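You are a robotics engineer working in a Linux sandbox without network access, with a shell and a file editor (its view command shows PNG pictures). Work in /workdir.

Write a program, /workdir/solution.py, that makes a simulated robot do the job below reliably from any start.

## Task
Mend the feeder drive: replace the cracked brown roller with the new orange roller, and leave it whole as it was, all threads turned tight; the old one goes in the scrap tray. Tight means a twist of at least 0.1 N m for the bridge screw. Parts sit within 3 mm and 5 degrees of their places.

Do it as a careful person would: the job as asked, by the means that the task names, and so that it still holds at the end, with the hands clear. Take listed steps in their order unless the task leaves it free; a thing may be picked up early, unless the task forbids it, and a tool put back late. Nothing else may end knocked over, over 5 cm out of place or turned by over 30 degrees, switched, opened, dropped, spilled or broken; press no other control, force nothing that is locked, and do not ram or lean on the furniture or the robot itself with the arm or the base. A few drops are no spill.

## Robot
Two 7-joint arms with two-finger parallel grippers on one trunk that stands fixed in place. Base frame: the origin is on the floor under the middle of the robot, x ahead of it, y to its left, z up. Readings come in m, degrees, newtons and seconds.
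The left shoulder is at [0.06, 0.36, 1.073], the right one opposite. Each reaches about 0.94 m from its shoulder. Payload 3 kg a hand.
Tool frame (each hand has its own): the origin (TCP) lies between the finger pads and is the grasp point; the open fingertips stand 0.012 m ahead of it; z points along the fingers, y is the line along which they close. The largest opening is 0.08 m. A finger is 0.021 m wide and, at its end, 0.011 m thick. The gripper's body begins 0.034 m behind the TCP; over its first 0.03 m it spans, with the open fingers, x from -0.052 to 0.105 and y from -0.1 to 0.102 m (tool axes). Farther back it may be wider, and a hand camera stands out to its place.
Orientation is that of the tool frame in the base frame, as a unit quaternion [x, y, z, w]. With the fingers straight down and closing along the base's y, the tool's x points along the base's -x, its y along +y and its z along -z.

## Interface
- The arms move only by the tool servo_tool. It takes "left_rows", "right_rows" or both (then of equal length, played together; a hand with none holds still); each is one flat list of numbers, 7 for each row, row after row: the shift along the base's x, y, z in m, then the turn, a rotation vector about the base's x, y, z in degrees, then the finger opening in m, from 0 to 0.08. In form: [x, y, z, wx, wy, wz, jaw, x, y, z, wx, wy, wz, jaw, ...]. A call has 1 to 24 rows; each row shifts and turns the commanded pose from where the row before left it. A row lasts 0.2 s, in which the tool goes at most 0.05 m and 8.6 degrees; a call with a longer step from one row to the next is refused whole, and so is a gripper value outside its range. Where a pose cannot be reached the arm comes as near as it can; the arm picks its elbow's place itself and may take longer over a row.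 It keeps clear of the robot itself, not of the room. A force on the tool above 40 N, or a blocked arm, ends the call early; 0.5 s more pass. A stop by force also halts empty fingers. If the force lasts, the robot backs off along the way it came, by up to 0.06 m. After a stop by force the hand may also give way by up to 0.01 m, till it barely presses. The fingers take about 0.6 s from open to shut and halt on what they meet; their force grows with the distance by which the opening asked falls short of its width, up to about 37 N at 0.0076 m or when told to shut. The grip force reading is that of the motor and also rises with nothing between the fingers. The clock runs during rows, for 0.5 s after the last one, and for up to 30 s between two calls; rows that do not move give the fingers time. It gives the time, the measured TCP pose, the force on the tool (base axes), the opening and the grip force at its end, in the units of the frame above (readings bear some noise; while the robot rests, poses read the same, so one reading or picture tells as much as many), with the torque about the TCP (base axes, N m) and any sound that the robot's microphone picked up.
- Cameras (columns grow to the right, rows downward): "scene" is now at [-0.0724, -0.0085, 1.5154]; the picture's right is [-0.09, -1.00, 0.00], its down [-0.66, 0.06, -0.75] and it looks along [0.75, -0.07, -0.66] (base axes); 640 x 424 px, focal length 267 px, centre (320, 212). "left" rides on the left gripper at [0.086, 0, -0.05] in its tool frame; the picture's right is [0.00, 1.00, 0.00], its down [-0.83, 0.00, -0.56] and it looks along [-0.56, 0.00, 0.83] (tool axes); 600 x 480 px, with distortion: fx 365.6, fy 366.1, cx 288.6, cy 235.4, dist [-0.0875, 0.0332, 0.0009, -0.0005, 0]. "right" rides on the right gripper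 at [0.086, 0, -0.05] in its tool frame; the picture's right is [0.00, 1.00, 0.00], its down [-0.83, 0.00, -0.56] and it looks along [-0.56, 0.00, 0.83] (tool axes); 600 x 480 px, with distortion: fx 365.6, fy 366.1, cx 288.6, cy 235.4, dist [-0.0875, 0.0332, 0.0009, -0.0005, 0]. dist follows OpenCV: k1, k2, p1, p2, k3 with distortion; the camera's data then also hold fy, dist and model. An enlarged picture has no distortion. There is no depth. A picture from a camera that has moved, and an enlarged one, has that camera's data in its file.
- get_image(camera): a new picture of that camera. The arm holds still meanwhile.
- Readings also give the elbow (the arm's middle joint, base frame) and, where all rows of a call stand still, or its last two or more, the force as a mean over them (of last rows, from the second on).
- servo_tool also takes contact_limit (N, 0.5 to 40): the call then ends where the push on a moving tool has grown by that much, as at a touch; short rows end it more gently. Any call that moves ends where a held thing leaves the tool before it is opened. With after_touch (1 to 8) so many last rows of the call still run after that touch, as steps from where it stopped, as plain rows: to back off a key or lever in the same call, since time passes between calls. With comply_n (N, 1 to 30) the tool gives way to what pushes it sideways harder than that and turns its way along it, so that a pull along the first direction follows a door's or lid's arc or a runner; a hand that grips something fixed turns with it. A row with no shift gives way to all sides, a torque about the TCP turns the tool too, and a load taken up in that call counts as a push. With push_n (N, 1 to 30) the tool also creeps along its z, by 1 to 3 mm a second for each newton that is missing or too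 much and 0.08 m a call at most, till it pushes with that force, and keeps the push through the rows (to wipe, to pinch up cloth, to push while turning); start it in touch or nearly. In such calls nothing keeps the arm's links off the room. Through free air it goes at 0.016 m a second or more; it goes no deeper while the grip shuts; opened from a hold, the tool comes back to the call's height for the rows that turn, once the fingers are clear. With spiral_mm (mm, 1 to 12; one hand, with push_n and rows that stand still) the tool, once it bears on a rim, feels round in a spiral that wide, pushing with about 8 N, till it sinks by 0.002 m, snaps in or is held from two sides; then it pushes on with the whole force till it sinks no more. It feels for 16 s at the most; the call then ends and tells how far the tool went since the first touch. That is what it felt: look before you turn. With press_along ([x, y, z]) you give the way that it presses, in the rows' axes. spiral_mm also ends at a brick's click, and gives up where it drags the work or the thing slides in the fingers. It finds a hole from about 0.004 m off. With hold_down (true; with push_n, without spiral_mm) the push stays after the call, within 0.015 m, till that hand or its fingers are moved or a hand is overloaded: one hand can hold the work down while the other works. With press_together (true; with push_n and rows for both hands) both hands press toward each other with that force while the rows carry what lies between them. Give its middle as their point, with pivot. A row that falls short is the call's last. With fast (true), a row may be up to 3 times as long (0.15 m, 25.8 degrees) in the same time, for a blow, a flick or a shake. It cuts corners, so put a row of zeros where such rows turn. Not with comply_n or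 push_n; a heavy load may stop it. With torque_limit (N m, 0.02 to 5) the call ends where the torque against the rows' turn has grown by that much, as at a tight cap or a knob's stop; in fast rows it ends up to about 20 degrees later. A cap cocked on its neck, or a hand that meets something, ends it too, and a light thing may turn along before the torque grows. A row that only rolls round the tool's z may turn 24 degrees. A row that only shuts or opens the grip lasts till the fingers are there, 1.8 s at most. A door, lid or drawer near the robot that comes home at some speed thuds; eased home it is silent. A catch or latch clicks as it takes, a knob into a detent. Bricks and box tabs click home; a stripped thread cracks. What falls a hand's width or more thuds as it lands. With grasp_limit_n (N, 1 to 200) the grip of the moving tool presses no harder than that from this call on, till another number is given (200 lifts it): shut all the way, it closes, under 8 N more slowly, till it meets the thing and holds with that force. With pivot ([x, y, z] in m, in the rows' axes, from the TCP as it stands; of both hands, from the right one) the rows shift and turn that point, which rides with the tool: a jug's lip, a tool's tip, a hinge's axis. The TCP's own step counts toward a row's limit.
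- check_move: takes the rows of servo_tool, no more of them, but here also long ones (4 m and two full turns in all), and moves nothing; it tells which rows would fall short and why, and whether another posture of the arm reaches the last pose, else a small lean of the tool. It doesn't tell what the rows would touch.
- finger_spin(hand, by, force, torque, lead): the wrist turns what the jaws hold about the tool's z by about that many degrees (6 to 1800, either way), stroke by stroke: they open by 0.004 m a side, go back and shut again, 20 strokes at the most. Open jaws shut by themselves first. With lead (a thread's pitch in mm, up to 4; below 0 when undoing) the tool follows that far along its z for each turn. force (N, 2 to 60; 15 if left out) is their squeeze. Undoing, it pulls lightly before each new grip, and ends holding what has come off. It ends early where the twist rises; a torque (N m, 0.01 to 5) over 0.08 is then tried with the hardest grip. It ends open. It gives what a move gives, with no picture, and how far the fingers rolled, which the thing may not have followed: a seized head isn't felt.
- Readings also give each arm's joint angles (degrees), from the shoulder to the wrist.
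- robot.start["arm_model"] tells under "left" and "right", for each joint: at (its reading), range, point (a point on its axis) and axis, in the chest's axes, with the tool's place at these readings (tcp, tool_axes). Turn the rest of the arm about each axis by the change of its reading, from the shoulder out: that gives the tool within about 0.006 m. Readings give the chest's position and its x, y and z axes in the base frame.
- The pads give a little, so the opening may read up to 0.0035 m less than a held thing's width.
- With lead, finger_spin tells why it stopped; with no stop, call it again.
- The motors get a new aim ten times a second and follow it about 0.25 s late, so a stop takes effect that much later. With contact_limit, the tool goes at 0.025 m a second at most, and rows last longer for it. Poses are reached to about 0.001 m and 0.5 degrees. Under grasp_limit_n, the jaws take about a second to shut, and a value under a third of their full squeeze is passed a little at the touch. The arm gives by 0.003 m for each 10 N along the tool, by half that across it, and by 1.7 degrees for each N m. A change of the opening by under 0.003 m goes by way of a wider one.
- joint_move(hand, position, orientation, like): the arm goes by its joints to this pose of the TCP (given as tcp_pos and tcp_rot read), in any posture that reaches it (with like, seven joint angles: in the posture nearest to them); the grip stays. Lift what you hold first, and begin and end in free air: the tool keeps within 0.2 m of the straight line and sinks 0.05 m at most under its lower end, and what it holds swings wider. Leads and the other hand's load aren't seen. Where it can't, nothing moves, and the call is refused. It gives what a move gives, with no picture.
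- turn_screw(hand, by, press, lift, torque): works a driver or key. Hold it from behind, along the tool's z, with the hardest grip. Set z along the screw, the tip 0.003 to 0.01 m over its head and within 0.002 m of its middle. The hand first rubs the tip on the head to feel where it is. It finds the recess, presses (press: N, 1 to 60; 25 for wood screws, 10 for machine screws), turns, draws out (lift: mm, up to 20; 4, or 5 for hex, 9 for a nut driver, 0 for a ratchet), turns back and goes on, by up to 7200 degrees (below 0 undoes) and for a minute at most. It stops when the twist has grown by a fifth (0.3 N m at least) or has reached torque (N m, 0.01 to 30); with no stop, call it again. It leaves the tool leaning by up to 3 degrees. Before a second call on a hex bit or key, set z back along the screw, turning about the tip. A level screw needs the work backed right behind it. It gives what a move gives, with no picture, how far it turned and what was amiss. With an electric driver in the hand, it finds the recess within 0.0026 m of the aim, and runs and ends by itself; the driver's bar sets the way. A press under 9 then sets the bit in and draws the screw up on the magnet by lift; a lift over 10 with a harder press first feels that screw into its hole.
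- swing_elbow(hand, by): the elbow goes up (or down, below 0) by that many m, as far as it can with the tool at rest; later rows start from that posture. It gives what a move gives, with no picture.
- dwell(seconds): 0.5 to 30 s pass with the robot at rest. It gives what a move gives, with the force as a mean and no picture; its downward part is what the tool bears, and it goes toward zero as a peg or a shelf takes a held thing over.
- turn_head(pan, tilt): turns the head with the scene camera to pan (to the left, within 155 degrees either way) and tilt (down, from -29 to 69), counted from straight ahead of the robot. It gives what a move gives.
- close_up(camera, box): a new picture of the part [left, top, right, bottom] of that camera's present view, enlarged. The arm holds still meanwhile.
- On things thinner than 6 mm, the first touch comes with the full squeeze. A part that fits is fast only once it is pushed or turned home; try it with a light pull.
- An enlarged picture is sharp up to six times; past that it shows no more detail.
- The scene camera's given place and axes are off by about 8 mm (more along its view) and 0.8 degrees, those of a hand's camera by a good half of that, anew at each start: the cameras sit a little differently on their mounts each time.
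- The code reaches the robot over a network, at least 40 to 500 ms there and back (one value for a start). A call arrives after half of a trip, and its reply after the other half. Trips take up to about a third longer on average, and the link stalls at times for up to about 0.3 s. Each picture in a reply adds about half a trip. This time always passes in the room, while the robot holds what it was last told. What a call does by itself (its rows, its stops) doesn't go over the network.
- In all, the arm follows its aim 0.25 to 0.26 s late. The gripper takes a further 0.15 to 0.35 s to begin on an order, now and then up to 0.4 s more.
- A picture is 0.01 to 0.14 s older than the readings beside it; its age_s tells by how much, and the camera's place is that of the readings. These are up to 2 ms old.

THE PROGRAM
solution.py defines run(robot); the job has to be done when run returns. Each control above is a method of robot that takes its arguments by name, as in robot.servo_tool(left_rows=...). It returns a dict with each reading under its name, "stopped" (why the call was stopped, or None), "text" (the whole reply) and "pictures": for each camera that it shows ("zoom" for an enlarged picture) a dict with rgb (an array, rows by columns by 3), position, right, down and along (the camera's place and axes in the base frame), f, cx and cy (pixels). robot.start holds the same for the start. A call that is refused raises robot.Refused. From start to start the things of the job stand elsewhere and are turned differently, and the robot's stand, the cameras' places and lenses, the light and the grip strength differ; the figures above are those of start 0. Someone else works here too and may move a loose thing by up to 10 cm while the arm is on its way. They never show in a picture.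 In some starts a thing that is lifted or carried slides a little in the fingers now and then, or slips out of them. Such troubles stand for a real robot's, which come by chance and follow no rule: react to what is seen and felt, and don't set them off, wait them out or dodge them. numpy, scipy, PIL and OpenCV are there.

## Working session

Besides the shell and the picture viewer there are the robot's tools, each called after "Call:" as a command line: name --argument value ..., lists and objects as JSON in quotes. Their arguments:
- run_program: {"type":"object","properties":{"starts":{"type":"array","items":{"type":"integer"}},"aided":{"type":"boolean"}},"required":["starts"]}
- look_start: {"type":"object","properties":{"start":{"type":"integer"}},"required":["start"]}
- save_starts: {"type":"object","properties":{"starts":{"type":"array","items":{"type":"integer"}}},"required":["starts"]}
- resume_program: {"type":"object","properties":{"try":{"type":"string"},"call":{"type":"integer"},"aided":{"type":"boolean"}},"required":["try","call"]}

Start 0 reads:
t: 0.0
left_tcp_pos: [0.5041, 0.1441, 1.0164]
left_tcp_rot: [0.0, 1.0, 0.0, -0.001]
left_wrist_force: [-1.3, 0.6, 0.5]
left_moment: [0.0, 0.02, -0.01]
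left_finger_gap: 0.08
left_grasp_force: 0.0
left_joint angles: [21.1, -5.4, 4.8, 133.6, 0.6, 51.8, 25.4]
left_elbow: [0.1067, 0.3339, 1.3937]
right_tcp_pos: [0.5129, -0.3462, 1.0387]
right_tcp_rot: [0.0, 1.0, 0.0, 0.0]
right_wrist_force: [0.8, -0.5, 0.3]
right_moment: [0.0, 0.03, -0.01]
right_finger_gap: 0.0798
right_grasp_force: 0.1
right_joint angles: [1.8, -14.0, 0.0, 139.3, 0.0, 54.7, 1.8]
right_elbow: [0.0647, -0.3605, 1.3969]
chest position: [0.0004, 0.0002, 1.0738]
chest axes: [[1.0, -0.0004, 0.0], [0.0004, 1.0, 0.0], [0.0, 0.0, 1.0]]
head pan, tilt: [-5.3, 41.3]
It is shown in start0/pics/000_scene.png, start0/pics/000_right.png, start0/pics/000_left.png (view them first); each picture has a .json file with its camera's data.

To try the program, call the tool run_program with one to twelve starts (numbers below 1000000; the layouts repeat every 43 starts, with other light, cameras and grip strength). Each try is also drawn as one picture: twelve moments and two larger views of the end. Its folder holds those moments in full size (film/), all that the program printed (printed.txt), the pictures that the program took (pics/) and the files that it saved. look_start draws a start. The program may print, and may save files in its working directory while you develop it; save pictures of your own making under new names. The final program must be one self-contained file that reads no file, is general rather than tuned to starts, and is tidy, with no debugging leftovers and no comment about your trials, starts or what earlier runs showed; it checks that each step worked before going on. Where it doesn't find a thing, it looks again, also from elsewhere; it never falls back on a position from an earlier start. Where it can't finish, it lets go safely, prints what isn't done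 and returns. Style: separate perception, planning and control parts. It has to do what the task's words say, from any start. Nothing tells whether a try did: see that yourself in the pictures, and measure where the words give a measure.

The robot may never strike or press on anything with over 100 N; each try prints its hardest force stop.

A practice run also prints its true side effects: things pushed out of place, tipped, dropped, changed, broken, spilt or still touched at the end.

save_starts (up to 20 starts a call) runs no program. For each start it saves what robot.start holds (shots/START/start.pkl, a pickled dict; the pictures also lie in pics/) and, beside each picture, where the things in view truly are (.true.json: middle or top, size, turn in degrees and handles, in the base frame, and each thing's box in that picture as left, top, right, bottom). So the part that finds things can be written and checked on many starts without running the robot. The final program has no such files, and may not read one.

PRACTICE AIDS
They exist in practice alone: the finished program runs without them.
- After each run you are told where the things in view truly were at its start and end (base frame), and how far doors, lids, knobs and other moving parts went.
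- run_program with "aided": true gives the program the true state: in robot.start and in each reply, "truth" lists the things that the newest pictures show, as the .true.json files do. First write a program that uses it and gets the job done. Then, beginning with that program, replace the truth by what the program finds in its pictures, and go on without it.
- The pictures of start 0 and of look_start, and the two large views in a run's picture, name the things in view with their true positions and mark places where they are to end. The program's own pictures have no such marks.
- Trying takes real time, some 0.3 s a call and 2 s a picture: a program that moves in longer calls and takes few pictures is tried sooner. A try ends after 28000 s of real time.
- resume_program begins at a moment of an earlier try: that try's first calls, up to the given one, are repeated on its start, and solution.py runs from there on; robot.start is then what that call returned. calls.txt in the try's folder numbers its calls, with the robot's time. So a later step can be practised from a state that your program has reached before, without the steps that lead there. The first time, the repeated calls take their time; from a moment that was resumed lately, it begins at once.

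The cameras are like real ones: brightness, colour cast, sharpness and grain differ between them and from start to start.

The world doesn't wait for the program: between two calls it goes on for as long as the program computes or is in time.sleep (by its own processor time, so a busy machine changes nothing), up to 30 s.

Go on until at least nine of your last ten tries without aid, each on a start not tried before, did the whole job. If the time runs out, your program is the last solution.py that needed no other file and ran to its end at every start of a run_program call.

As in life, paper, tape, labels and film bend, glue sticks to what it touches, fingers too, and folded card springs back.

```bash
cd /workdir; ls -laR . | head -50; cat start0/pics/*.json; nproc; free -g
```

```text
.:
total 16
drwxr-xr-x  4 agent agent 4096 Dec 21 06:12 .
drwxr-xr-x 22 root  root  4096 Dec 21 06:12 ..
drwxr-xr-x  2 agent agent 4096 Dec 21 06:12 pics
drwxr-xr-x  3 agent agent 4096 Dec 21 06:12 start0

./pics:
total 8
drwxr-xr-x 2 agent agent 4096 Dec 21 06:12 .
drwxr-xr-x 4 agent agent 4096 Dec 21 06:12 ..

./start0:
total 12
drwxr-xr-x 3 agent agent 4096 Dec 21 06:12 .
drwxr-xr-x 4 agent agent 4096 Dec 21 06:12 ..
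drwxr-xr-x 2 agent agent 4096 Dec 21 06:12 pics

./start0/pics:
total 964
drwxr-xr-x 2 agent agent   4096 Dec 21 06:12 .
drwxr-xr-x 3 agent agent   4096 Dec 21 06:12 ..
-rw-r--r-- 1 agent agent    275 Jan  1  1970 000_left.json
-rw-r--r-- 1 agent agent 318498 Jan  1  1970 000_left.png
-rw-r--r-- 1 agent agent    273 Jan  1  1970 000_right.json
-rw-r--r-- 1 agent agent 321465 Jan  1  1970 000_right.png
-rw-r--r-- 1 agent agent    201 Jan  1  1970 000_scene.json
-rw-r--r-- 1 agent agent 319645 Jan  1  1970 000_scene.png
{"position": [0.4166, 0.1436, 1.0654], "right": [-0.0006, 1.0, 0.0012], "down": [0.8268, -0.0003, 0.5626], "along": [0.5626, 0.0014, -0.8268], "f": 365.6, "cx": 288.6, "cy": 235.4, "fy": 366.1, "dist": [-0.0875, 0.0332, 0.0009, -0.0005, 0], "model": "radial", "age_s": 0.029}{"position": [0.4265, -0.346, 1.0896], "right": [0.001, 1.0, 0.0009], "down": [0.8275, -0.0012, 0.5615], "along": [0.5615, 0.0002, -0.8275], "f": 365.6, "cx": 288.6, "cy": 235.4, "fy": 366.1, "dist": [-0.0875, 0.0332, 0.0009, -0.0005, 0], "model": "radial", "age_s": 0.046}{"position": [-0.0724, -0.0085, 1.5154], "right": [-0.0929, -0.9957, 0.0], "down": [-0.6577, 0.0614, -0.7508], "along": [0.7475, -0.0697, -0.6606], "f": 267.0, "cx": 320.0, "cy": 212.0, "age_s": 0.036}2
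               total        used        free      shared  buff/cache   available
Mem:               3           0           3           0           0           3
Swap:              0           0           0
```

View /workdir/start0/pics/000_scene.png

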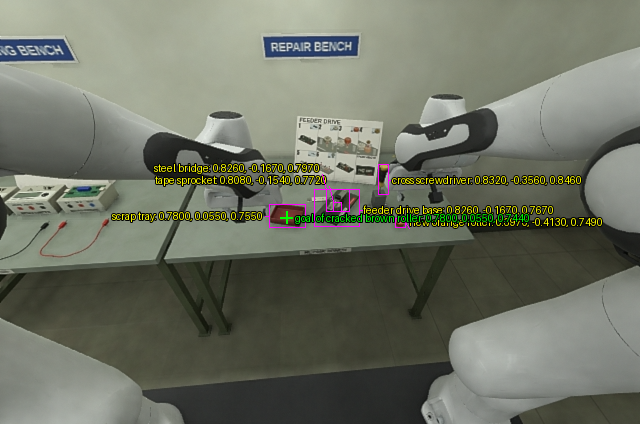

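View /workdir/start0/pics/000_right.png

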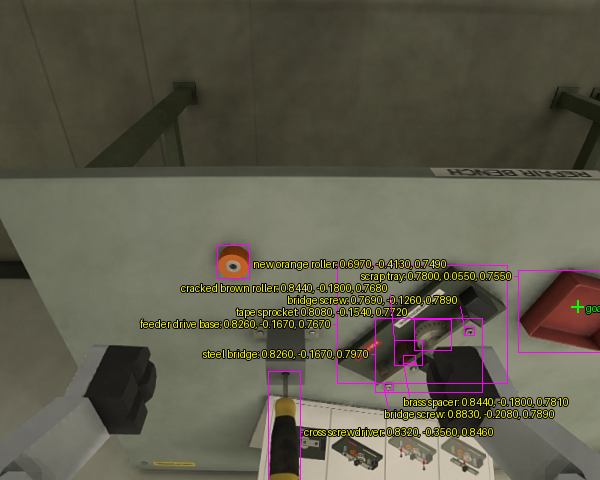

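View /workdir/start0/pics/000_left.png

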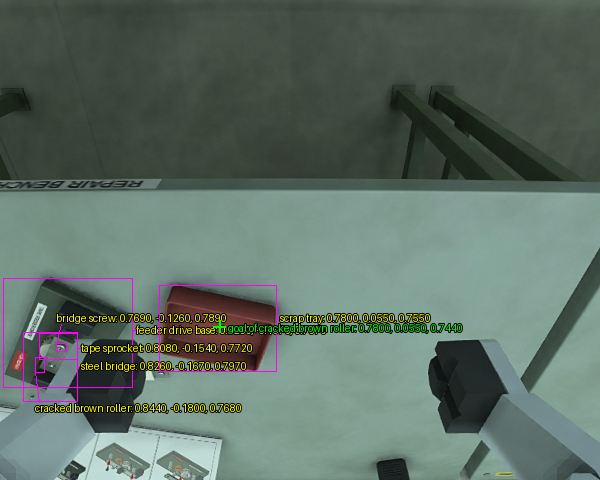

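Call:
save_starts --starts '[0,1,2,3,4,5,6,7,8,9,10,11,12,13,14,15,16,17,18,19]'

```text
shots/0: start.pkl, pics/000_scene.true.json, pics/000_right.true.json, pics/000_left.true.json
shots/1: start.pkl, pics/000_scene.true.json, pics/000_right.true.json, pics/000_left.true.json
shots/2: start.pkl, pics/000_scene.true.json, pics/000_right.true.json, pics/000_left.true.json
shots/3: start.pkl, pics/000_scene.true.json, pics/000_right.true.json, pics/000_left.true.json
shots/4: start.pkl, pics/000_scene.true.json, pics/000_right.true.json, pics/000_left.true.json
shots/5: start.pkl, pics/000_scene.true.json, pics/000_right.true.json, pics/000_left.true.json
shots/6: start.pkl, pics/000_scene.true.json, pics/000_right.true.json, pics/000_left.true.json
shots/7: start.pkl, pics/000_scene.true.json, pics/000_right.true.json, pics/000_left.true.json
shots/8: start.pkl, pics/000_scene.true.json, pics/000_right.true.json, pics/000_left.true.json
shots/9: start.pkl, pics/000_scene.true.json, pics/000_right.true.json, pics/000_left.true.json
shots/10: start.pkl, pics/000_scene.true.json, pics/000_right.true.json, pics/000_left.true.json
shots/11: start.pkl, pics/000_scene.true.json, pics/000_right.true.json, pics/000_left.true.json
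shots/12: start.pkl, pics/000_scene.true.json, pics/000_right.true.json, pics/000_left.true.json
shots/13: start.pkl, pics/000_scene.true.json, pics/000_right.true.json, pics/000_left.true.json
shots/14: start.pkl, pics/000_scene.true.json, pics/000_right.true.json, pics/000_left.true.json
shots/15: start.pkl, pics/000_scene.true.json, pics/000_right.true.json, pics/000_left.true.json
shots/16: start.pkl, pics/000_scene.true.json, pics/000_right.true.json, pics/000_left.true.json
shots/17: start.pkl, pics/000_scene.true.json, pics/000_right.true.json, pics/000_left.true.json
shots/18: start.pkl, pics/000_scene.true.json, pics/000_right.true.json, pics/000_left.true.json
shots/19: start.pkl, pics/000_scene.true.json, pics/000_right.true.json, pics/000_left.true.json
```

```bash
cd /workdir; ls shots/0 shots/0/pics; cat shots/0/pics/*right*.true.json; python3 -c "
import pickle
d=pickle.load(open('shots/0/start.pkl','rb'))
for k,v in d.items():
    if k=='pictures':
        for c,p in v.items(): print(c,{a:(b if a!='rgb' else b.shape) for a,b in p.items()})
    else: print(k,repr(v))
"; python3 --version; python3 -c "import cv2,scipy,numpy;print(cv2.__version__,scipy.__version__,numpy.__version__)"; pip list 2>/dev/null
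```

```text
shots/0:
pics
start.pkl

shots/0/pics:
000_left.json
000_left.png
000_left.true.json
000_right.json
000_right.png
000_right.true.json
000_scene.json
000_scene.png
000_scene.true.json
{"time_s": 0.0, "things": [{"name": "feeder drive base", "centre": [0.826, -0.167, 0.767], "size": [0.22, 0.11, 0.055], "yaw": -36.0, "tilt": 0, "foot_top_z": [0.74, 0.795], "box": [337, 265, 507, 383]}, {"name": "tape sprocket", "centre": [0.808, -0.154, 0.772], "size": [0.046, 0.046, 0.027], "yaw": -36.0, "tilt": 0, "foot_top_z": [0.759, 0.786], "box": [414, 319, 451, 350]}, {"name": "new orange roller", "centre": [0.697, -0.413, 0.749], "size": [0.036, 0.036, 0.018], "yaw": -144.0, "tilt": 0, "foot_top_z": [0.74, 0.758], "box": [217, 245, 249, 278]}, {"name": "brass spacer", "centre": [0.844, -0.18, 0.781], "size": [0.02, 0.02, 0.009], "yaw": -36.0, "tilt": 0, "foot_top_z": [0.777, 0.786], "box": [403, 355, 415, 363]}, {"name": "steel bridge", "centre": [0.826, -0.167, 0.797], "size": [0.164, 0.024, 0.021], "yaw": -36.0, "tilt": 0, "foot_top_z": [0.787, 0.808], "box": [375, 318, 482, 392]}, {"name": "bridge screw", "centre": [0.769, -0.126, 0.789], "size": [0.011, 0.011, 0.013], "yaw": -36.0, "tilt": 0, "foot_top_z": [0.783, 0.796], "box": [464, 327, 474, 335]}, {"name": "bridge screw", "centre": [0.883, -0.208, 0.789], "size": [0.011, 0.011, 0.013], "yaw": -36.0, "tilt": 0, "foot_top_z": [0.783, 0.796], "box": [384, 383, 393, 390]}, {"name": "cracked brown roller", "centre": [0.844, -0.18, 0.768], "size": [0.036, 0.036, 0.018], "yaw": -36.0, "tilt": 0, "foot_top_z": [0.759, 0.777], "box": [394, 340, 422, 365]}, {"name": "scrap", "top": [0.78, 0.055, 0.744], "size": [0.124, 0.094], "yaw": 74.0}, {"name": "cross screwdriver", "centre": [0.832, -0.356, 0.846], "size": [0.204, 0.034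, 0.031], "yaw": -107.0, "tilt": 87, "foot_top_z": [0.743, 0.949], "handles": [[0.833, -0.352, 0.903]], "box": [268, 371, 300, 494]}, {"name": "scrap tray", "centre": [0.78, 0.055, 0.755], "size": [0.13, 0.1, 0.03], "yaw": 74.0, "tilt": 0, "foot_top_z": [0.74, 0.77], "box": [518, 270, 607, 352]}]}stopped None
text 't: 0.0\nleft_tcp_pos: [0.5041, 0.1441, 1.0164]\nleft_tcp_rot: [0.0, 1.0, 0.0, -0.001]\nleft_wrist_force: [-1.3, 0.6, 0.5]\nleft_moment: [0.0, 0.02, -0.01]\nleft_finger_gap: 0.08\nleft_grasp_force: 0.0\nleft_joint angles: [21.1, -5.4, 4.8, 133.6, 0.6, 51.8, 25.4]\nleft_elbow: [0.1067, 0.3339, 1.3937]\nright_tcp_pos: [0.5129, -0.3462, 1.0387]\nright_tcp_rot: [0.0, 1.0, 0.0, 0.0]\nright_wrist_force: [0.8, -0.5, 0.3]\nright_moment: [0.0, 0.03, -0.01]\nright_finger_gap: 0.0798\nright_grasp_force: 0.1\nright_joint angles: [1.8, -14.0, 0.0, 139.3, 0.0, 54.7, 1.8]\nright_elbow: [0.0647, -0.3605, 1.3969]\nchest position: [0.0004, 0.0002, 1.0738]\nchest axes: [[1.0, -0.0004, 0.0], [0.0004, 1.0, 0.0], [0.0, 0.0, 1.0]]\nhead pan, tilt: [-5.3, 41.3]'
t 0.0
left_tcp_pos [0.5041, 0.1441, 1.0164]
left_tcp_rot [0.0, 1.0, 0.0, -0.001]
left_wrist_force [-1.3, 0.6, 0.5]
left_moment [0.0, 0.02, -0.01]
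left_finger_gap 0.08
left_grasp_force 0.0
left_joint angles [21.1, -5.4, 4.8, 133.6, 0.6, 51.8, 25.4]
left_elbow [0.1067, 0.3339, 1.3937]
right_tcp_pos [0.5129, -0.3462, 1.0387]
right_tcp_rot [0.0, 1.0, 0.0, 0.0]
right_wrist_force [0.8, -0.5, 0.3]
right_moment [0.0, 0.03, -0.01]
right_finger_gap 0.0798
right_grasp_force 0.1
right_joint angles [1.8, -14.0, 0.0, 139.3, 0.0, 54.7, 1.8]
right_elbow [0.0647, -0.3605, 1.3969]
chest position [0.0004, 0.0002, 1.0738]
chest axes [[1.0, -0.0004, 0.0], [0.0004, 1.0, 0.0], [0.0, 0.0, 1.0]]
head pan, tilt [-5.3, 41.3]
scene {'position': array([-0.0724, -0.0085,  1.5154]), 'right': array([-0.0929, -0.9957,  0.    ]), 'down': array([-0.6577,  0.0614, -0.7508]), 'along': array([ 0.7475, -0.0697, -0.6606]), 'f': 267.0, 'cx': 320.0, 'cy': 212.0, 'age_s': 0.036, 'rgb': (424, 640, 3)}
right {'position': array([ 0.4265, -0.346 ,  1.0896]), 'right': array([1.e-03, 1.e+00, 9.e-04]), 'down': array([ 0.8275, -0.0012,  0.5615]), 'along': array([ 5.615e-01,  2.000e-04, -8.275e-01]), 'f': 365.6, 'cx': 288.6, 'cy': 235.4, 'fy': 366.1, 'dist': array([-0.0875,  0.0332,  0.0009, -0.0005,  0.    ]), 'model': 'radial', 'age_s': 0.046, 'rgb': (480, 600, 3)}
left {'position': array([0.4166, 0.1436, 1.0654]), 'right': array([-6.0e-04,  1.0e+00,  1.2e-03]), 'down': array([ 8.268e-01, -3.000e-04,  5.626e-01]), 'along': array([ 0.5626,  0.0014, -0.8268]), 'f': 365.6, 'cx': 288.6, 'cy': 235.4, 'fy': 366.1, 'dist': array([-0.0875,  0.0332,  0.0009, -0.0005,  0.    ]), 'model': 'radial', 'age_s': 0.029, 'rgb': (480, 600, 3)}
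Python 3.13.15
4.12.0 1.16.1 2.3.5
```

```bash
cd /workdir; python3 -c "
import pickle,json
d=pickle.load(open('shots/0/start.pkl','rb'))
print(d.keys())
print(d.get('arm_model'))
for s in range(20):
    d=pickle.load(open(f'shots/{s}/start.pkl','rb'))
    th={}
    for c in ['scene','left','right']:
        for t in json.load(open(f'shots/{s}/pics/000_{c}.true.json'))['things']:
            th[t['name']]=t
    print(s,d['left_tcp_pos'],d['right_tcp_pos'],d['chest position'],d['head pan, tilt'])
    for n in sorted(th):
        t=th[n]
        if n in ('scrap',): continue
        print('    ',n,t.get('centre'),t['size'],t.get('yaw'),t.get('tilt'),t.get('foot_top_z'),t.get('handles',''))
" > truth20.txt; head -60 truth20.txt; grep -h -E "feeder" truth20.txt; grep -h -E "new " truth20.txt;  grep -h -E "driver" truth20.txt; grep -h -E "tray" truth20.txt; grep -E "^[0-9]" truth20.txt
```

```text
dict_keys(['stopped', 'text', 't', 'left_tcp_pos', 'left_tcp_rot', 'left_wrist_force', 'left_moment', 'left_finger_gap', 'left_grasp_force', 'left_joint angles', 'left_elbow', 'right_tcp_pos', 'right_tcp_rot', 'right_wrist_force', 'right_moment', 'right_finger_gap', 'right_grasp_force', 'right_joint angles', 'right_elbow', 'chest position', 'chest axes', 'head pan, tilt', 'pictures'])
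None
0 [0.5041, 0.1441, 1.0164] [0.5129, -0.3462, 1.0387] [0.0004, 0.0002, 1.0738] [-5.3, 41.3]
     brass spacer [0.844, -0.18, 0.781] [0.02, 0.02, 0.009] -36.0 0 [0.777, 0.786] 
     bridge screw [0.883, -0.208, 0.789] [0.011, 0.011, 0.013] -36.0 0 [0.783, 0.796] 
     cracked brown roller [0.844, -0.18, 0.768] [0.036, 0.036, 0.018] -36.0 0 [0.759, 0.777] 
     cross screwdriver [0.832, -0.356, 0.846] [0.204, 0.034, 0.031] -107.0 87 [0.743, 0.949] [[0.833, -0.352, 0.903]]
     feeder drive base [0.826, -0.167, 0.767] [0.22, 0.11, 0.055] -36.0 0 [0.74, 0.795] 
     new orange roller [0.697, -0.413, 0.749] [0.036, 0.036, 0.018] -144.0 0 [0.74, 0.758] 
     scrap tray [0.78, 0.055, 0.755] [0.13, 0.1, 0.03] 74.0 0 [0.74, 0.77] 
     steel bridge [0.826, -0.167, 0.797] [0.164, 0.024, 0.021] -36.0 0 [0.787, 0.808] 
     tape sprocket [0.808, -0.154, 0.772] [0.046, 0.046, 0.027] -36.0 0 [0.759, 0.786] 
1 [0.5889, 0.2377, 1.0511] [0.5104, -0.2352, 1.0562] [0.0004, 0.0005, 1.0728] [2.0, 42.8]
     brass spacer [0.713, -0.038, 0.781] [0.02, 0.02, 0.009] -139.0 0 [0.777, 0.786] 
     bridge screw [0.677, -0.069, 0.789] [0.011, 0.011, 0.013] -139.0 0 [0.783, 0.796] 
     cracked brown roller [0.713, -0.038, 0.768] [0.036, 0.036, 0.018] -139.0 0 [0.759, 0.777] 
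     cross screwdriver [0.832, -0.255, 0.846] [0.204, 0.034, 0.031] -107.0 87 [0.743, 0.949] [[0.833, -0.251, 0.903]]
     feeder drive base [0.73, -0.023, 0.767] [0.22, 0.11, 0.055] -139.0 0 [0.74, 0.795] 
     new orange roller [0.701, -0.25, 0.749] [0.036, 0.036, 0.018] -16.0 0 [0.74, 0.758] 
     scrap tray [0.85, 0.3, 0.755] [0.13, 0.1, 0.03] -90.0 0 [0.74, 0.77] 
     steel bridge [0.73, -0.023, 0.797] [0.164, 0.024, 0.021] -139.0 0 [0.787, 0.808] 
     tape sprocket [0.747, -0.008, 0.772] [0.046, 0.046, 0.027] -139.0 0 [0.759, 0.786] 
2 [0.5604, 0.1873, 1.0581] [0.6017, -0.2634, 1.0829] [-0.0004, 0.0009, 1.0725] [1.3, 42.7]
     brass spacer [0.719, 0.014, 0.781] [0.02, 0.02, 0.009] -83.0 0 [0.777, 0.786] 
     bridge screw [0.725, -0.033, 0.789] [0.011, 0.011, 0.013] -83.0 0 [0.783, 0.796] 
     cracked brown roller [0.719, 0.014, 0.768] [0.036, 0.036, 0.018] -83.0 0 [0.759, 0.777] 
     cross screwdriver [0.782, -0.306, 0.846] [0.204, 0.034, 0.031] -107.0 87 [0.743, 0.949] [[0.783, -0.302, 0.903]]
     feeder drive base [0.716, 0.037, 0.767] [0.22, 0.11, 0.055] -83.0 0 [0.74, 0.795] 
     new orange roller [0.629, -0.269, 0.749] [0.036, 0.036, 0.018] 97.0 0 [0.74, 0.758] 
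     scrap tray [0.8, 0.25, 0.755] [0.13, 0.1, 0.03] -90.0 0 [0.74, 0.77] 
     steel bridge [0.716, 0.037, 0.797] [0.164, 0.024, 0.021] -83.0 0 [0.787, 0.808] 
     tape sprocket [0.713, 0.059, 0.772] [0.046, 0.046, 0.027] -83.0 0 [0.759, 0.786] 
3 [0.5269, 0.2486, 1.0815] [0.4942, -0.1951, 1.0854] [0.0005, 0.0003, 1.0733] [5.5, 45.0]
     brass spacer [0.713, 0.031, 0.781] [0.02, 0.02, 0.009] -40.0 0 [0.777, 0.786] 
     bridge screw [0.749, 0.0, 0.789] [0.011, 0.011, 0.013] -40.0 0 [0.783, 0.796] 
     cracked brown roller [0.713, 0.031, 0.768] [0.036, 0.036, 0.018] -40.0 0 [0.759, 0.777] 
     cross screwdriver [0.782, -0.306, 0.846] [0.204, 0.034, 0.031] -107.0 87 [0.743, 0.949] [[0.783, -0.302, 0.903]]
     feeder drive base [0.696, 0.046, 0.767] [0.22, 0.11, 0.055] -40.0 0 [0.74, 0.795] 
     new orange roller [0.733, -0.215, 0.749] [0.036, 0.036, 0.018] 180.0 0 [0.74, 0.758] 
     scrap tray [0.8, 0.25, 0.755] [0.13, 0.1, 0.03] -90.0 0 [0.74, 0.77] 
     steel bridge [0.696, 0.046, 0.797] [0.164, 0.024, 0.021] -40.0 0 [0.787, 0.808] 
     tape sprocket [0.679, 0.06, 0.772] [0.046, 0.046, 0.027] -40.0 0 [0.759, 0.786] 
4 [0.6073, 0.2309, 1.0649] [0.6196, -0.3104, 1.0516] [0.0002, -0.0002, 1.073] [-10.8, 45.7]
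     bridge screw [0.671, -0.116, 0.789] [0.011, 0.011, 0.013] -86.0 0 [0.783, 0.796] 
     cracked brown roller [0.667, -0.069, 0.768] [0.036, 0.036, 0.018] -86.0 0 [0.759, 0.777] 
     cross screwdriver [0.782, -0.406, 0.846] [0.204, 0.034, 0.031] -107.0 87 [0.743, 0.949] [[0.783, -0.402, 0.903]]
     feeder drive base [0.665, -0.046, 0.767] [0.22, 0.11, 0.055] -86.0 0 [0.74, 0.795] 
     leaflet [0.977, -0.227, 0.873] [0.42, 0.193, 0.265] -91.0 0 [0.74, 1.005] 
     new orange roller [0.674, -0.397, 0.749] [0.036, 0.036, 0.018] 113.0 0 [0.74, 0.758] 
     scrap tray [0.8, 0.15, 0.755] [0.13, 0.1, 0.03] -90.0 0 [0.74, 0.77] 
     steel bridge [0.665, -0.046, 0.797] [0.164, 0.024, 0.021] -86.0 0 [0.787, 0.808] 
     tape sprocket [0.664, -0.024, 0.772] [0.046, 0.046, 0.027] -86.0 0 [0.759, 0.786] 
5 [0.6159, 0.2419, 1.0401] [0.4799, -0.1976, 1.0717] [0.0005, 0.0003, 1.073] [5.9, 45.0]
     brass spacer [0.651, 0.007, 0.781] [0.02, 0.02, 0.009] -78.0 0 [0.777, 0.786] 
     bridge screw [0.661, -0.04, 0.789] [0.011, 0.011, 0.013] -78.0 0 [0.783, 0.796] 
     cracked brown roller [0.651, 0.007, 0.768] [0.036, 0.036, 0.018] -78.0 0 [0.759, 0.777] 
     cross screwdriver [0.782, -0.306, 0.846] [0.204, 0.034, 0.031] -107.0 87 [0.743, 0.949] [[0.783, -0.302, 0.903]]
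     feeder drive base [0.647, 0.029, 0.767] [0.22, 0.11, 0.055] -78.0 0 [0.74, 0.795] 
     new orange roller [0.718, -0.181, 0.749] [0.036, 0.036, 0.018] -25.0 0 [0.74, 0.758] 
     scrap tray [0.8, 0.25, 0.755] [0.13, 0.1, 0.03] -90.0 0 [0.74, 0.77] 
     feeder drive base [0.826, -0.167, 0.767] [0.22, 0.11, 0.055] -36.0 0 [0.74, 0.795] 
     feeder drive base [0.73, -0.023, 0.767] [0.22, 0.11, 0.055] -139.0 0 [0.74, 0.795] 
     feeder drive base [0.716, 0.037, 0.767] [0.22, 0.11, 0.055] -83.0 0 [0.74, 0.795] 
     feeder drive base [0.696, 0.046, 0.767] [0.22, 0.11, 0.055] -40.0 0 [0.74, 0.795] 
     feeder drive base [0.665, -0.046, 0.767] [0.22, 0.11, 0.055] -86.0 0 [0.74, 0.795] 
     feeder drive base [0.647, 0.029, 0.767] [0.22, 0.11, 0.055] -78.0 0 [0.74, 0.795] 
     feeder drive base [0.735, -0.167, 0.767] [0.22, 0.11, 0.055] -45.0 0 [0.74, 0.795] 
     feeder drive base [0.677, -0.026, 0.767] [0.22, 0.11, 0.055] -68.0 0 [0.74, 0.795] 
     feeder drive base [0.768, 0.011, 0.767] [0.22, 0.11, 0.055] -93.0 0 [0.74, 0.795] 
     feeder drive base [0.726, -0.065, 0.767] [0.22, 0.11, 0.055] -87.0 0 [0.74, 0.795] 
     feeder drive base [0.743, -0.002, 0.767] [0.22, 0.11, 0.055] -93.0 0 [0.74, 0.795] 
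     feeder drive base [0.657, -0.064, 0.767] [0.22, 0.11, 0.055] -105.0 0 [0.74, 0.795] 
     feeder drive base [0.765, -0.005, 0.767] [0.22, 0.11, 0.055] -116.0 0 [0.74, 0.795] 
     feeder drive base [0.7, -0.016, 0.767] [0.22, 0.11, 0.055] -73.0 0 [0.74, 0.795] 
     feeder drive base [0.715, -0.075, 0.767] [0.22, 0.11, 0.055] -65.0 0 [0.74, 0.795] 
     feeder drive base [0.797, -0.076, 0.767] [0.22, 0.11, 0.055] -121.0 0 [0.74, 0.795] 
     feeder drive base [0.715, 0.024, 0.767] [0.22, 0.11, 0.055] -115.0 0 [0.74, 0.795] 
     feeder drive base [0.804, -0.148, 0.767] [0.22, 0.11, 0.055] -53.0 0 [0.74, 0.795] 
     feeder drive base [0.776, -0.075, 0.767] [0.22, 0.11, 0.055] -83.0 0 [0.74, 0.795] 
     feeder drive base [0.67, -0.07, 0.767] [0.22, 0.11, 0.055] -85.0 0 [0.74, 0.795] 
     new orange roller [0.697, -0.413, 0.749] [0.036, 0.036, 0.018] -144.0 0 [0.74, 0.758] 
     new orange roller [0.701, -0.25, 0.749] [0.036, 0.036, 0.018] -16.0 0 [0.74, 0.758] 
     new orange roller [0.629, -0.269, 0.749] [0.036, 0.036, 0.018] 97.0 0 [0.74, 0.758] 
     new orange roller [0.733, -0.215, 0.749] [0.036, 0.036, 0.018] 180.0 0 [0.74, 0.758] 
     new orange roller [0.674, -0.397, 0.749] [0.036, 0.036, 0.018] 113.0 0 [0.74, 0.758] 
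     new orange roller [0.718, -0.181, 0.749] [0.036, 0.036, 0.018] -25.0 0 [0.74, 0.758] 
     new orange roller [0.646, -0.349, 0.749] [0.036, 0.036, 0.018] 78.0 0 [0.74, 0.758] 
     new orange roller [0.685, -0.271, 0.749] [0.036, 0.036, 0.018] -131.0 0 [0.74, 0.758] 
     new orange roller [0.687, -0.245, 0.749] [0.036, 0.036, 0.018] -51.0 0 [0.74, 0.758] 
     new orange roller [0.656, -0.273, 0.749] [0.036, 0.036, 0.018] 142.0 0 [0.74, 0.758] 
     new orange roller [0.667, -0.179, 0.749] [0.036, 0.036, 0.018] 127.0 0 [0.74, 0.758] 
     new orange roller [0.612, -0.413, 0.749] [0.036, 0.036, 0.018] -107.0 0 [0.74, 0.758] 
     new orange roller [0.688, -0.18, 0.749] [0.036, 0.036, 0.018] -73.0 0 [0.74, 0.758] 
     new orange roller [0.673, -0.286, 0.749] [0.036, 0.036, 0.018] -115.0 0 [0.74, 0.758] 
     new orange roller [0.766, -0.238, 0.749] [0.036, 0.036, 0.018] 18.0 0 [0.74, 0.758] 
     new orange roller [0.712, -0.273, 0.749] [0.036, 0.036, 0.018] 65.0 0 [0.74, 0.758] 
     new orange roller [0.795, -0.226, 0.749] [0.036, 0.036, 0.018] 124.0 0 [0.74, 0.758] 
     new orange roller [0.652, -0.268, 0.749] [0.036, 0.036, 0.018] 16.0 0 [0.74, 0.758] 
     new orange roller [0.646, -0.114, 0.749] [0.036, 0.036, 0.018] 17.0 0 [0.74, 0.758] 
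     new orange roller [0.601, -0.255, 0.749] [0.036, 0.036, 0.018] -103.0 0 [0.74, 0.758] 
     cross screwdriver [0.832, -0.356, 0.846] [0.204, 0.034, 0.031] -107.0 87 [0.743, 0.949] [[0.833, -0.352, 0.903]]
     cross screwdriver [0.832, -0.255, 0.846] [0.204, 0.034, 0.031] -107.0 87 [0.743, 0.949] [[0.833, -0.251, 0.903]]
     cross screwdriver [0.782, -0.306, 0.846] [0.204, 0.034, 0.031] -107.0 87 [0.743, 0.949] [[0.783, -0.302, 0.903]]
     cross screwdriver [0.782, -0.306, 0.846] [0.204, 0.034, 0.031] -107.0 87 [0.743, 0.949] [[0.783, -0.302, 0.903]]
     cross screwdriver [0.782, -0.406, 0.846] [0.204, 0.034, 0.031] -107.0 87 [0.743, 0.949] [[0.783, -0.402, 0.903]]
     cross screwdriver [0.782, -0.306, 0.846] [0.204, 0.034, 0.031] -107.0 87 [0.743, 0.949] [[0.783, -0.302, 0.903]]
     cross screwdriver [0.832, -0.356, 0.846] [0.204, 0.034, 0.031] -107.0 87 [0.743, 0.949] [[0.833, -0.352, 0.903]]
     cross screwdriver [0.782, -0.306, 0.846] [0.204, 0.034, 0.031] -107.0 87 [0.743, 0.949] [[0.783, -0.302, 0.903]]
     cross screwdriver [0.832, -0.255, 0.846] [0.204, 0.034, 0.031] -107.0 87 [0.743, 0.949] [[0.833, -0.251, 0.903]]
     cross screwdriver [0.832, -0.355, 0.846] [0.204, 0.034, 0.031] -107.0 87 [0.743, 0.949] [[0.833, -0.351, 0.903]]
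     cross screwdriver [0.832, -0.255, 0.846] [0.204, 0.034, 0.031] -107.0 87 [0.743, 0.949] [[0.833, -0.251, 0.903]]
     cross screwdriver [0.782, -0.405, 0.846] [0.204, 0.034, 0.031] -107.0 87 [0.743, 0.949] [[0.783, -0.401, 0.903]]
     cross screwdriver [0.782, -0.306, 0.846] [0.204, 0.034, 0.031] -107.0 87 [0.743, 0.949] [[0.783, -0.302, 0.903]]
     cross screwdriver [0.782, -0.306, 0.846] [0.204, 0.034, 0.031] -107.0 87 [0.743, 0.949] [[0.783, -0.302, 0.903]]
     cross screwdriver [0.782, -0.356, 0.846] [0.204, 0.034, 0.031] -107.0 87 [0.743, 0.949] [[0.783, -0.352, 0.903]]
     cross screwdriver [0.832, -0.355, 0.846] [0.204, 0.034, 0.031] -107.0 87 [0.743, 0.949] [[0.833, -0.351, 0.903]]
     cross screwdriver [0.832, -0.306, 0.846] [0.204, 0.034, 0.031] -107.0 87 [0.743, 0.949] [[0.833, -0.302, 0.903]]
     cross screwdriver [0.782, -0.305, 0.846] [0.204, 0.034, 0.031] -107.0 87 [0.743, 0.949] [[0.783, -0.301, 0.903]]
     cross screwdriver [0.832, -0.406, 0.846] [0.204, 0.034, 0.031] -107.0 87 [0.743, 0.949] [[0.833, -0.402, 0.903]]
     cross screwdriver [0.782, -0.306, 0.846] [0.204, 0.034, 0.031] -107.0 87 [0.743, 0.949] [[0.783, -0.302, 0.903]]
     scrap tray [0.78, 0.055, 0.755] [0.13, 0.1, 0.03] 74.0 0 [0.74, 0.77] 
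     scrap tray [0.85, 0.3, 0.755] [0.13, 0.1, 0.03] -90.0 0 [0.74, 0.77] 
     scrap tray [0.8, 0.25, 0.755] [0.13, 0.1, 0.03] -90.0 0 [0.74, 0.77] 
     scrap tray [0.8, 0.25, 0.755] [0.13, 0.1, 0.03] -90.0 0 [0.74, 0.77] 
     scrap tray [0.8, 0.15, 0.755] [0.13, 0.1, 0.03] -90.0 0 [0.74, 0.77] 
     scrap tray [0.8, 0.25, 0.755] [0.13, 0.1, 0.03] -90.0 0 [0.74, 0.77] 
     scrap tray [0.85, 0.2, 0.755] [0.13, 0.1, 0.03] -90.0 0 [0.74, 0.77] 
     scrap tray [0.8, 0.25, 0.755] [0.13, 0.1, 0.03] -90.0 0 [0.74, 0.77] 
     scrap tray [0.85, 0.3, 0.755] [0.13, 0.1, 0.03] -90.0 0 [0.74, 0.77] 
     scrap tray [0.85, 0.2, 0.755] [0.13, 0.1, 0.03] -90.0 0 [0.74, 0.77] 
     scrap tray [0.85, 0.3, 0.755] [0.13, 0.1, 0.03] -90.0 0 [0.74, 0.77] 
     scrap tray [0.8, 0.15, 0.755] [0.13, 0.1, 0.03] -90.0 0 [0.74, 0.77] 
     scrap tray [0.8, 0.25, 0.755] [0.13, 0.1, 0.03] -90.0 0 [0.74, 0.77] 
     scrap tray [0.8, 0.25, 0.755] [0.13, 0.1, 0.03] -90.0 0 [0.74, 0.77] 
     scrap tray [0.8, 0.2, 0.755] [0.13, 0.1, 0.03] -90.0 0 [0.74, 0.77] 
     scrap tray [0.85, 0.2, 0.755] [0.13, 0.1, 0.03] -90.0 0 [0.74, 0.77] 
     scrap tray [0.85, 0.25, 0.755] [0.13, 0.1, 0.03] -90.0 0 [0.74, 0.77] 
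     scrap tray [0.674, 0.109, 0.755] [0.13, 0.1, 0.03] 144.0 0 [0.74, 0.77] 
     scrap tray [0.85, 0.15, 0.755] [0.13, 0.1, 0.03] -90.0 0 [0.74, 0.77] 
     scrap tray [0.8, 0.25, 0.755] [0.13, 0.1, 0.03] -90.0 0 [0.74, 0.77] 
0 [0.5041, 0.1441, 1.0164] [0.5129, -0.3462, 1.0387] [0.0004, 0.0002, 1.0738] [-5.3, 41.3]
1 [0.5889, 0.2377, 1.0511] [0.5104, -0.2352, 1.0562] [0.0004, 0.0005, 1.0728] [2.0, 42.8]
2 [0.5604, 0.1873, 1.0581] [0.6017, -0.2634, 1.0829] [-0.0004, 0.0009, 1.0725] [1.3, 42.7]
3 [0.5269, 0.2486, 1.0815] [0.4942, -0.1951, 1.0854] [0.0005, 0.0003, 1.0733] [5.5, 45.0]
4 [0.6073, 0.2309, 1.0649] [0.6196, -0.3104, 1.0516] [0.0002, -0.0002, 1.073] [-10.8, 45.7]
5 [0.6159, 0.2419, 1.0401] [0.4799, -0.1976, 1.0717] [0.0005, 0.0003, 1.073] [5.9, 45.0]
6 [0.5483, 0.1611, 1.0399] [0.4846, -0.3049, 1.0423] [-0.0013, 0.0002, 1.0731] [-6.5, 42.5]
7 [0.4959, 0.2371, 0.9959] [0.5707, -0.3446, 1.0244] [0.0011, -0.0006, 1.0731] [3.8, 44.4]
8 [0.565, 0.2329, 1.0278] [0.6202, -0.2012, 1.0011] [-0.0007, -0.0002, 1.0741] [-3.8, 43.0]
9 [0.6289, 0.2626, 1.0877] [0.5161, -0.3129, 1.0866] [-0.0011, -0.0007, 1.0718] [-3.1, 41.9]
10 [0.6064, 0.288, 1.0355] [0.5392, -0.2752, 1.0847] [-0.0003, -0.0002, 1.0732] [0.7, 42.6]
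11 [0.6814, 0.1511, 1.0261] [0.5194, -0.3859, 1.0447] [0.0004, 0.0006, 1.0728] [-10.1, 45.9]
12 [0.5919, 0.2273, 1.0322] [0.5989, -0.3275, 1.0111] [-0.0002, 0.0011, 1.0721] [-2.2, 44.4]
13 [0.6683, 0.1809, 1.0813] [0.5183, -0.2177, 0.9919] [-0.0001, -0.0006, 1.0734] [-3.4, 44.6]
14 [0.6324, 0.164, 1.0145] [0.5457, -0.3495, 1.0579] [0.0007, 0.0008, 1.073] [0.3, 42.7]
15 [0.5788, 0.1903, 1.0525] [0.5351, -0.3115, 1.0172] [0.0005, 0.0001, 1.0729] [-3.4, 41.1]
16 [0.6234, 0.2715, 1.0469] [0.5406, -0.1982, 1.0393] [-0.0006, -0.0006, 1.0723] [-2.4, 44.5]
17 [0.6496, 0.2095, 1.0204] [0.516, -0.347, 1.0872] [0.0004, -0.0001, 1.0725] [-8.4, 44.4]
18 [0.531, 0.2222, 1.0177] [0.6462, -0.2597, 1.0285] [0.0001, -0.0006, 1.0729] [-3.3, 43.1]
19 [0.5124, 0.2017, 0.9889] [0.5575, -0.2762, 1.0047] [0.0002, -0.0001, 1.0729] [-0.8, 43.5]
```

```bash
cd /workdir; python3 -c "
from PIL import Image
W=Image.new('RGB',(4*480,3*360))
for i in range(12):
    im=Image.open(f'shots/{i}/pics/000_scene.png').crop((200,90,440,270)).resize((480,360),Image.LANCZOS)
    W.paste(im,((i%4)*480,(i//4)*360))
W.save('m.png')"
```

```text
(no output)
```

View /workdir/m.png

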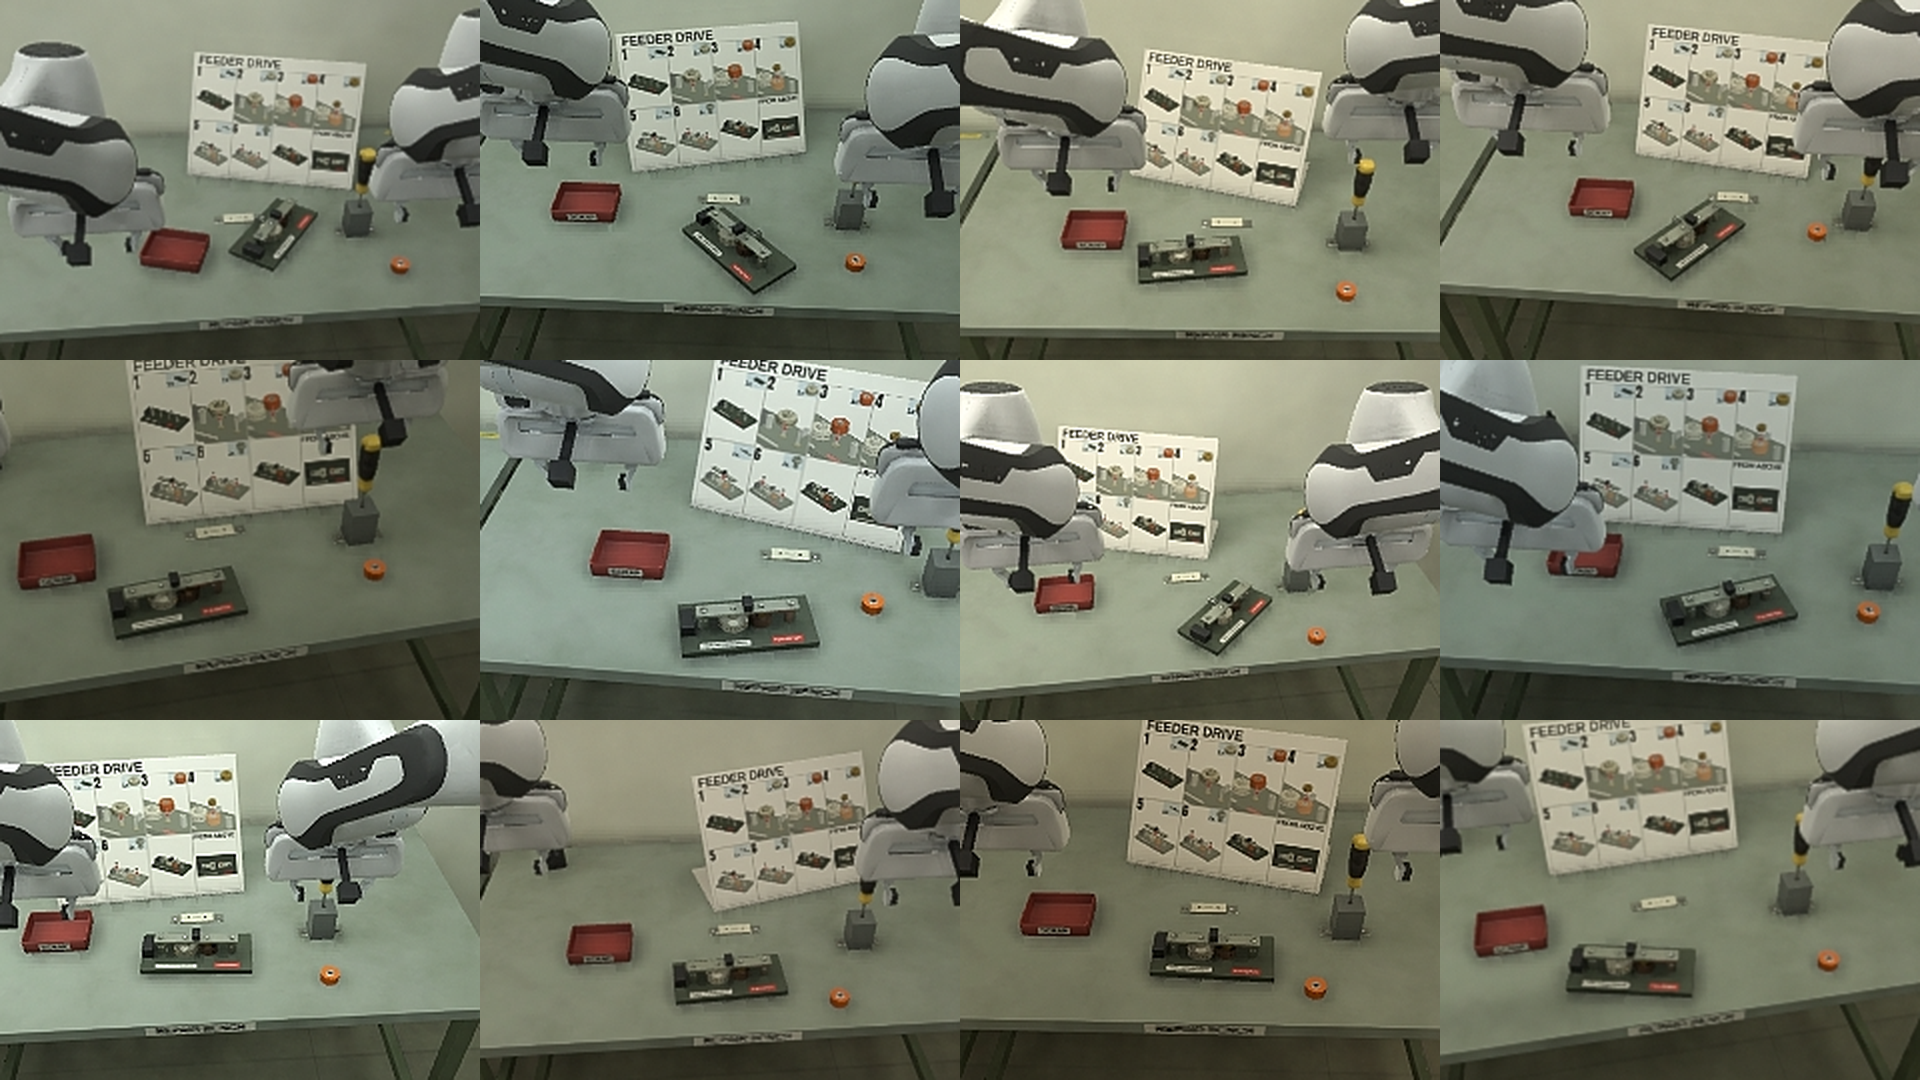

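```bash
cd /workdir; cat > solution.py <<'EOF'
import numpy as np, cv2
from scipy.spatial.transform import Rotation as Rot

def run(robot):
    s=robot.start
    print(s.keys())
    print(s.get('arm_model'))
    print(s.get('truth'))
    r=robot.close_up(camera='scene',box=[280,105,380,195])
    print(r['text']); print({k:{a:(b if a!='rgb' else b.shape) for a,b in v.items()} for k,v in r['pictures'].items()})
    r=robot.close_up(camera='scene',box=[280,185,360,240])
    def go(hand,p,R,jaw=0.08,cur=None):
        p0=np.array(cur[hand+'_tcp_pos']);R0=Rot.from_quat(cur[hand+'_tcp_rot'])
        d=np.array(p)-p0; w=np.degrees((R*R0.inv()).as_rotvec())
        n=int(max(np.linalg.norm(d)/0.04,np.linalg.norm(w)/8))+1
        rows=list(np.r_[d/n,w/n,jaw])*n
        r=robot.servo_tool(**{hand+'_rows':[float(x) for x in rows]})
        print(r['text'], list(r['pictures']))
        return r
    D=Rot.from_quat([0,1,0,0])
    r=go('left',[0.5,0.4,1.1],D,cur=s)
    r=go('right',[0.70,0.03,0.95],D,cur=r)
    r=robot.get_image(camera='right'); print(r['text'])
    r=go('right',[0.72,0.037,0.87],D,cur=r)
    r=robot.get_image(camera='right')
    r=robot.close_up(camera='right',box=[100,80,500,400])
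    print({k:{a:(b if a!='rgb' else b.shape) for a,b in v.items()} for k,v in r['pictures'].items()})
    r=go('right',[0.72,0.037,0.92],Rot.from_euler('y',34,degrees=True)*D,cur=r)
    r=robot.get_image(camera='right')
    r=go('right',[0.70,-0.03,0.95],Rot.from_euler('y',-45,degrees=True)*D,cur=r)
    r=robot.get_image(camera='right')
    r=go('right',[0.66,0.037,0.81],Rot.from_euler('y',-35,degrees=True)*D,cur=r)
    r=robot.get_image(camera='right')
    r=go('right',[0.66,0.037,1.0],D,cur=r)
EOF
```

```text
(no output)
```

Call:
run_program --starts '[2]' --aided true

```text
start 2: the program crashed; ended at 5 s after 5 calls; force stops 0; side effects: none; picture: runs/002_start2/film.png
truly, at the start (base frame, m): feeder drive base middle [0.716, 0.037, 0.767], turned -83.0 degrees; tape sprocket middle [0.713, 0.059, 0.772], turned -83.0 degrees; new orange roller middle [0.629, -0.269, 0.749], turned 97.0 degrees; brass spacer middle [0.719, 0.014, 0.781], turned -83.0 degrees; steel bridge middle [0.716, 0.037, 0.797], turned -83.0 degrees; bridge screw middle [0.707, 0.106, 0.789], turned -83.0 degrees; bridge screw middle [0.725, -0.033, 0.789], turned -83.0 degrees; cracked brown roller middle [0.719, 0.014, 0.768], turned -83.0 degrees; scrap top [0.8, 0.25, 0.744], turned -90.0 degrees; cross screwdriver middle [0.782, -0.306, 0.846], turned -107.0 degrees; scrap tray middle [0.8, 0.25, 0.755], turned -90.0 degrees
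truly, at the end (base frame, m): feeder drive base middle [0.716, 0.037, 0.767], turned -83.0 degrees; tape sprocket middle [0.713, 0.059, 0.772], turned -83.0 degrees; new orange roller middle [0.629, -0.269, 0.749], turned 97.0 degrees; brass spacer middle [0.719, 0.014, 0.781], turned -83.0 degrees; steel bridge middle [0.716, 0.037, 0.797], turned -83.0 degrees; bridge screw middle [0.707, 0.106, 0.789], turned -83.0 degrees; bridge screw middle [0.725, -0.033, 0.789], turned -83.0 degrees; cracked brown roller middle [0.719, 0.014, 0.768], turned -83.0 degrees; scrap top [0.8, 0.25, 0.744], turned -90.0 degrees; scrap tray middle [0.8, 0.25, 0.755], turned -90.0 degrees; cross screwdriver middle [0.782, -0.306, 0.846], turned -107.0 degrees; leaflet middle [1.053, -0.029, 0.873], turned -107.0 degrees
0.03], 'yaw': -90.0, 'tilt': 0, 'foot_top_z': [0.74, 0.77]}]
4.71 times; it has an f, cx and cy of its own
{'zoom': {'position': array([-0.0733,  0.002 ,  1.5132]), 'right': array([ 0.0229, -0.9997,  0.    ]), 'down': array([-0.6786, -0.0155, -0.7344]), 'along': array([ 0.7342,  0.0168, -0.6787]), 'f': 1252.2, 'cx': 272.9, 'cy': 504.1, 'age_s': 0.088, 'rgb': (424, 640, 3)}}
t: 2.3
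left_tcp_pos: [0.4992, 0.4014, 1.1016]
left_tcp_rot: [0.0, 1.0, -0.001, 0.0]
left_wrist_force: [-0.6, 0.2, -1.0]
left_moment: [0.03, -0.05, 0.0]
left_finger_gap: 0.08
left_grasp_force: 0.1
left_joint angles: [3.5, -19.9, -8.3, 135.2, -2.9, 64.5, -3.1]
left_elbow: [0.0332, 0.374, 1.3964]
right_tcp_pos: [0.6019, -0.2633, 1.0828]
right_tcp_rot: [0.0, 1.0, 0.001, 0.0]
right_wrist_force: [0.5, -0.2, 0.2]
right_moment: [0.02, -0.03, -0.03]
right_finger_gap: 0.0799
right_grasp_force: 0.1
right_joint angles: [5.7, -0.2, 4.3, 117.0, 0.0, 63.1, 10.1]
right_elbow: [0.14, -0.3472, 1.3898]
left joints allow a turn about the tool's z of: [250.0, -130.0]
chest position: [-0.0004, 0.0008, 1.0725]
chest axes: [[1.0, 0.0, 0.0], [0.0, 1.0, 0.0001], [0.0, -0.0001, 1.0]]
head pan, tilt: [1.3, 42.7] []
t: 4.7
left_tcp_pos: [0.4999, 0.3999, 1.0999]
left_tcp_rot: [0.0, 1.0, 0.0, 0.0]
left_wrist_force: [-0.6, 0.3, 0.5]
left_moment: [0.0, -0.01, 0.0]
left_finger_gap: 0.08
left_grasp_force: 0.1
left_joint angles: [3.5, -19.8, -8.1, 135.1, -3.0, 64.5, -2.8]
left_elbow: [0.0305, 0.3719, 1.3982]
right_tcp_pos: [0.6993, 0.0293, 0.9504]
right_tcp_rot: [0.001, 1.0, -0.001, -0.002]
right_wrist_force: [0.1, 0.1, 0.1]
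right_moment: [0.02, 0.02, -0.02]
right_finger_gap: 0.0799
right_grasp_force: 0.1
right_joint angles: [24.6, 44.1, 9.9, 71.2, -7.7, 65.5, 35.1]
right_elbow: [0.306, -0.2317, 1.2431]
right joints allow a turn about the tool's z of: [90.0, -260.0]
chest position: [-0.0005, 0.0007, 1.0725]
chest axes: [[1.0, 0.0, 0.0001], [0.0, 1.0, 0.0002], [-0.0001, -0.0002, 1.0]]
head pan, tilt: [1.3, 42.7] []
taken
Traceback (most recent call last):
  File "solution.py", line 24, in run
    r=go('right',[0.72,0.037,0.87],D,cur=r)
  File "solution.py", line 13, in go
    p0=np.array(cur[hand+'_tcp_pos']);R0=Rot.from_quat(cur[hand+'_tcp_rot'])
                ~~~^^^^^^^^^^^^^^^^^
KeyError: 'right_tcp_pos'
```

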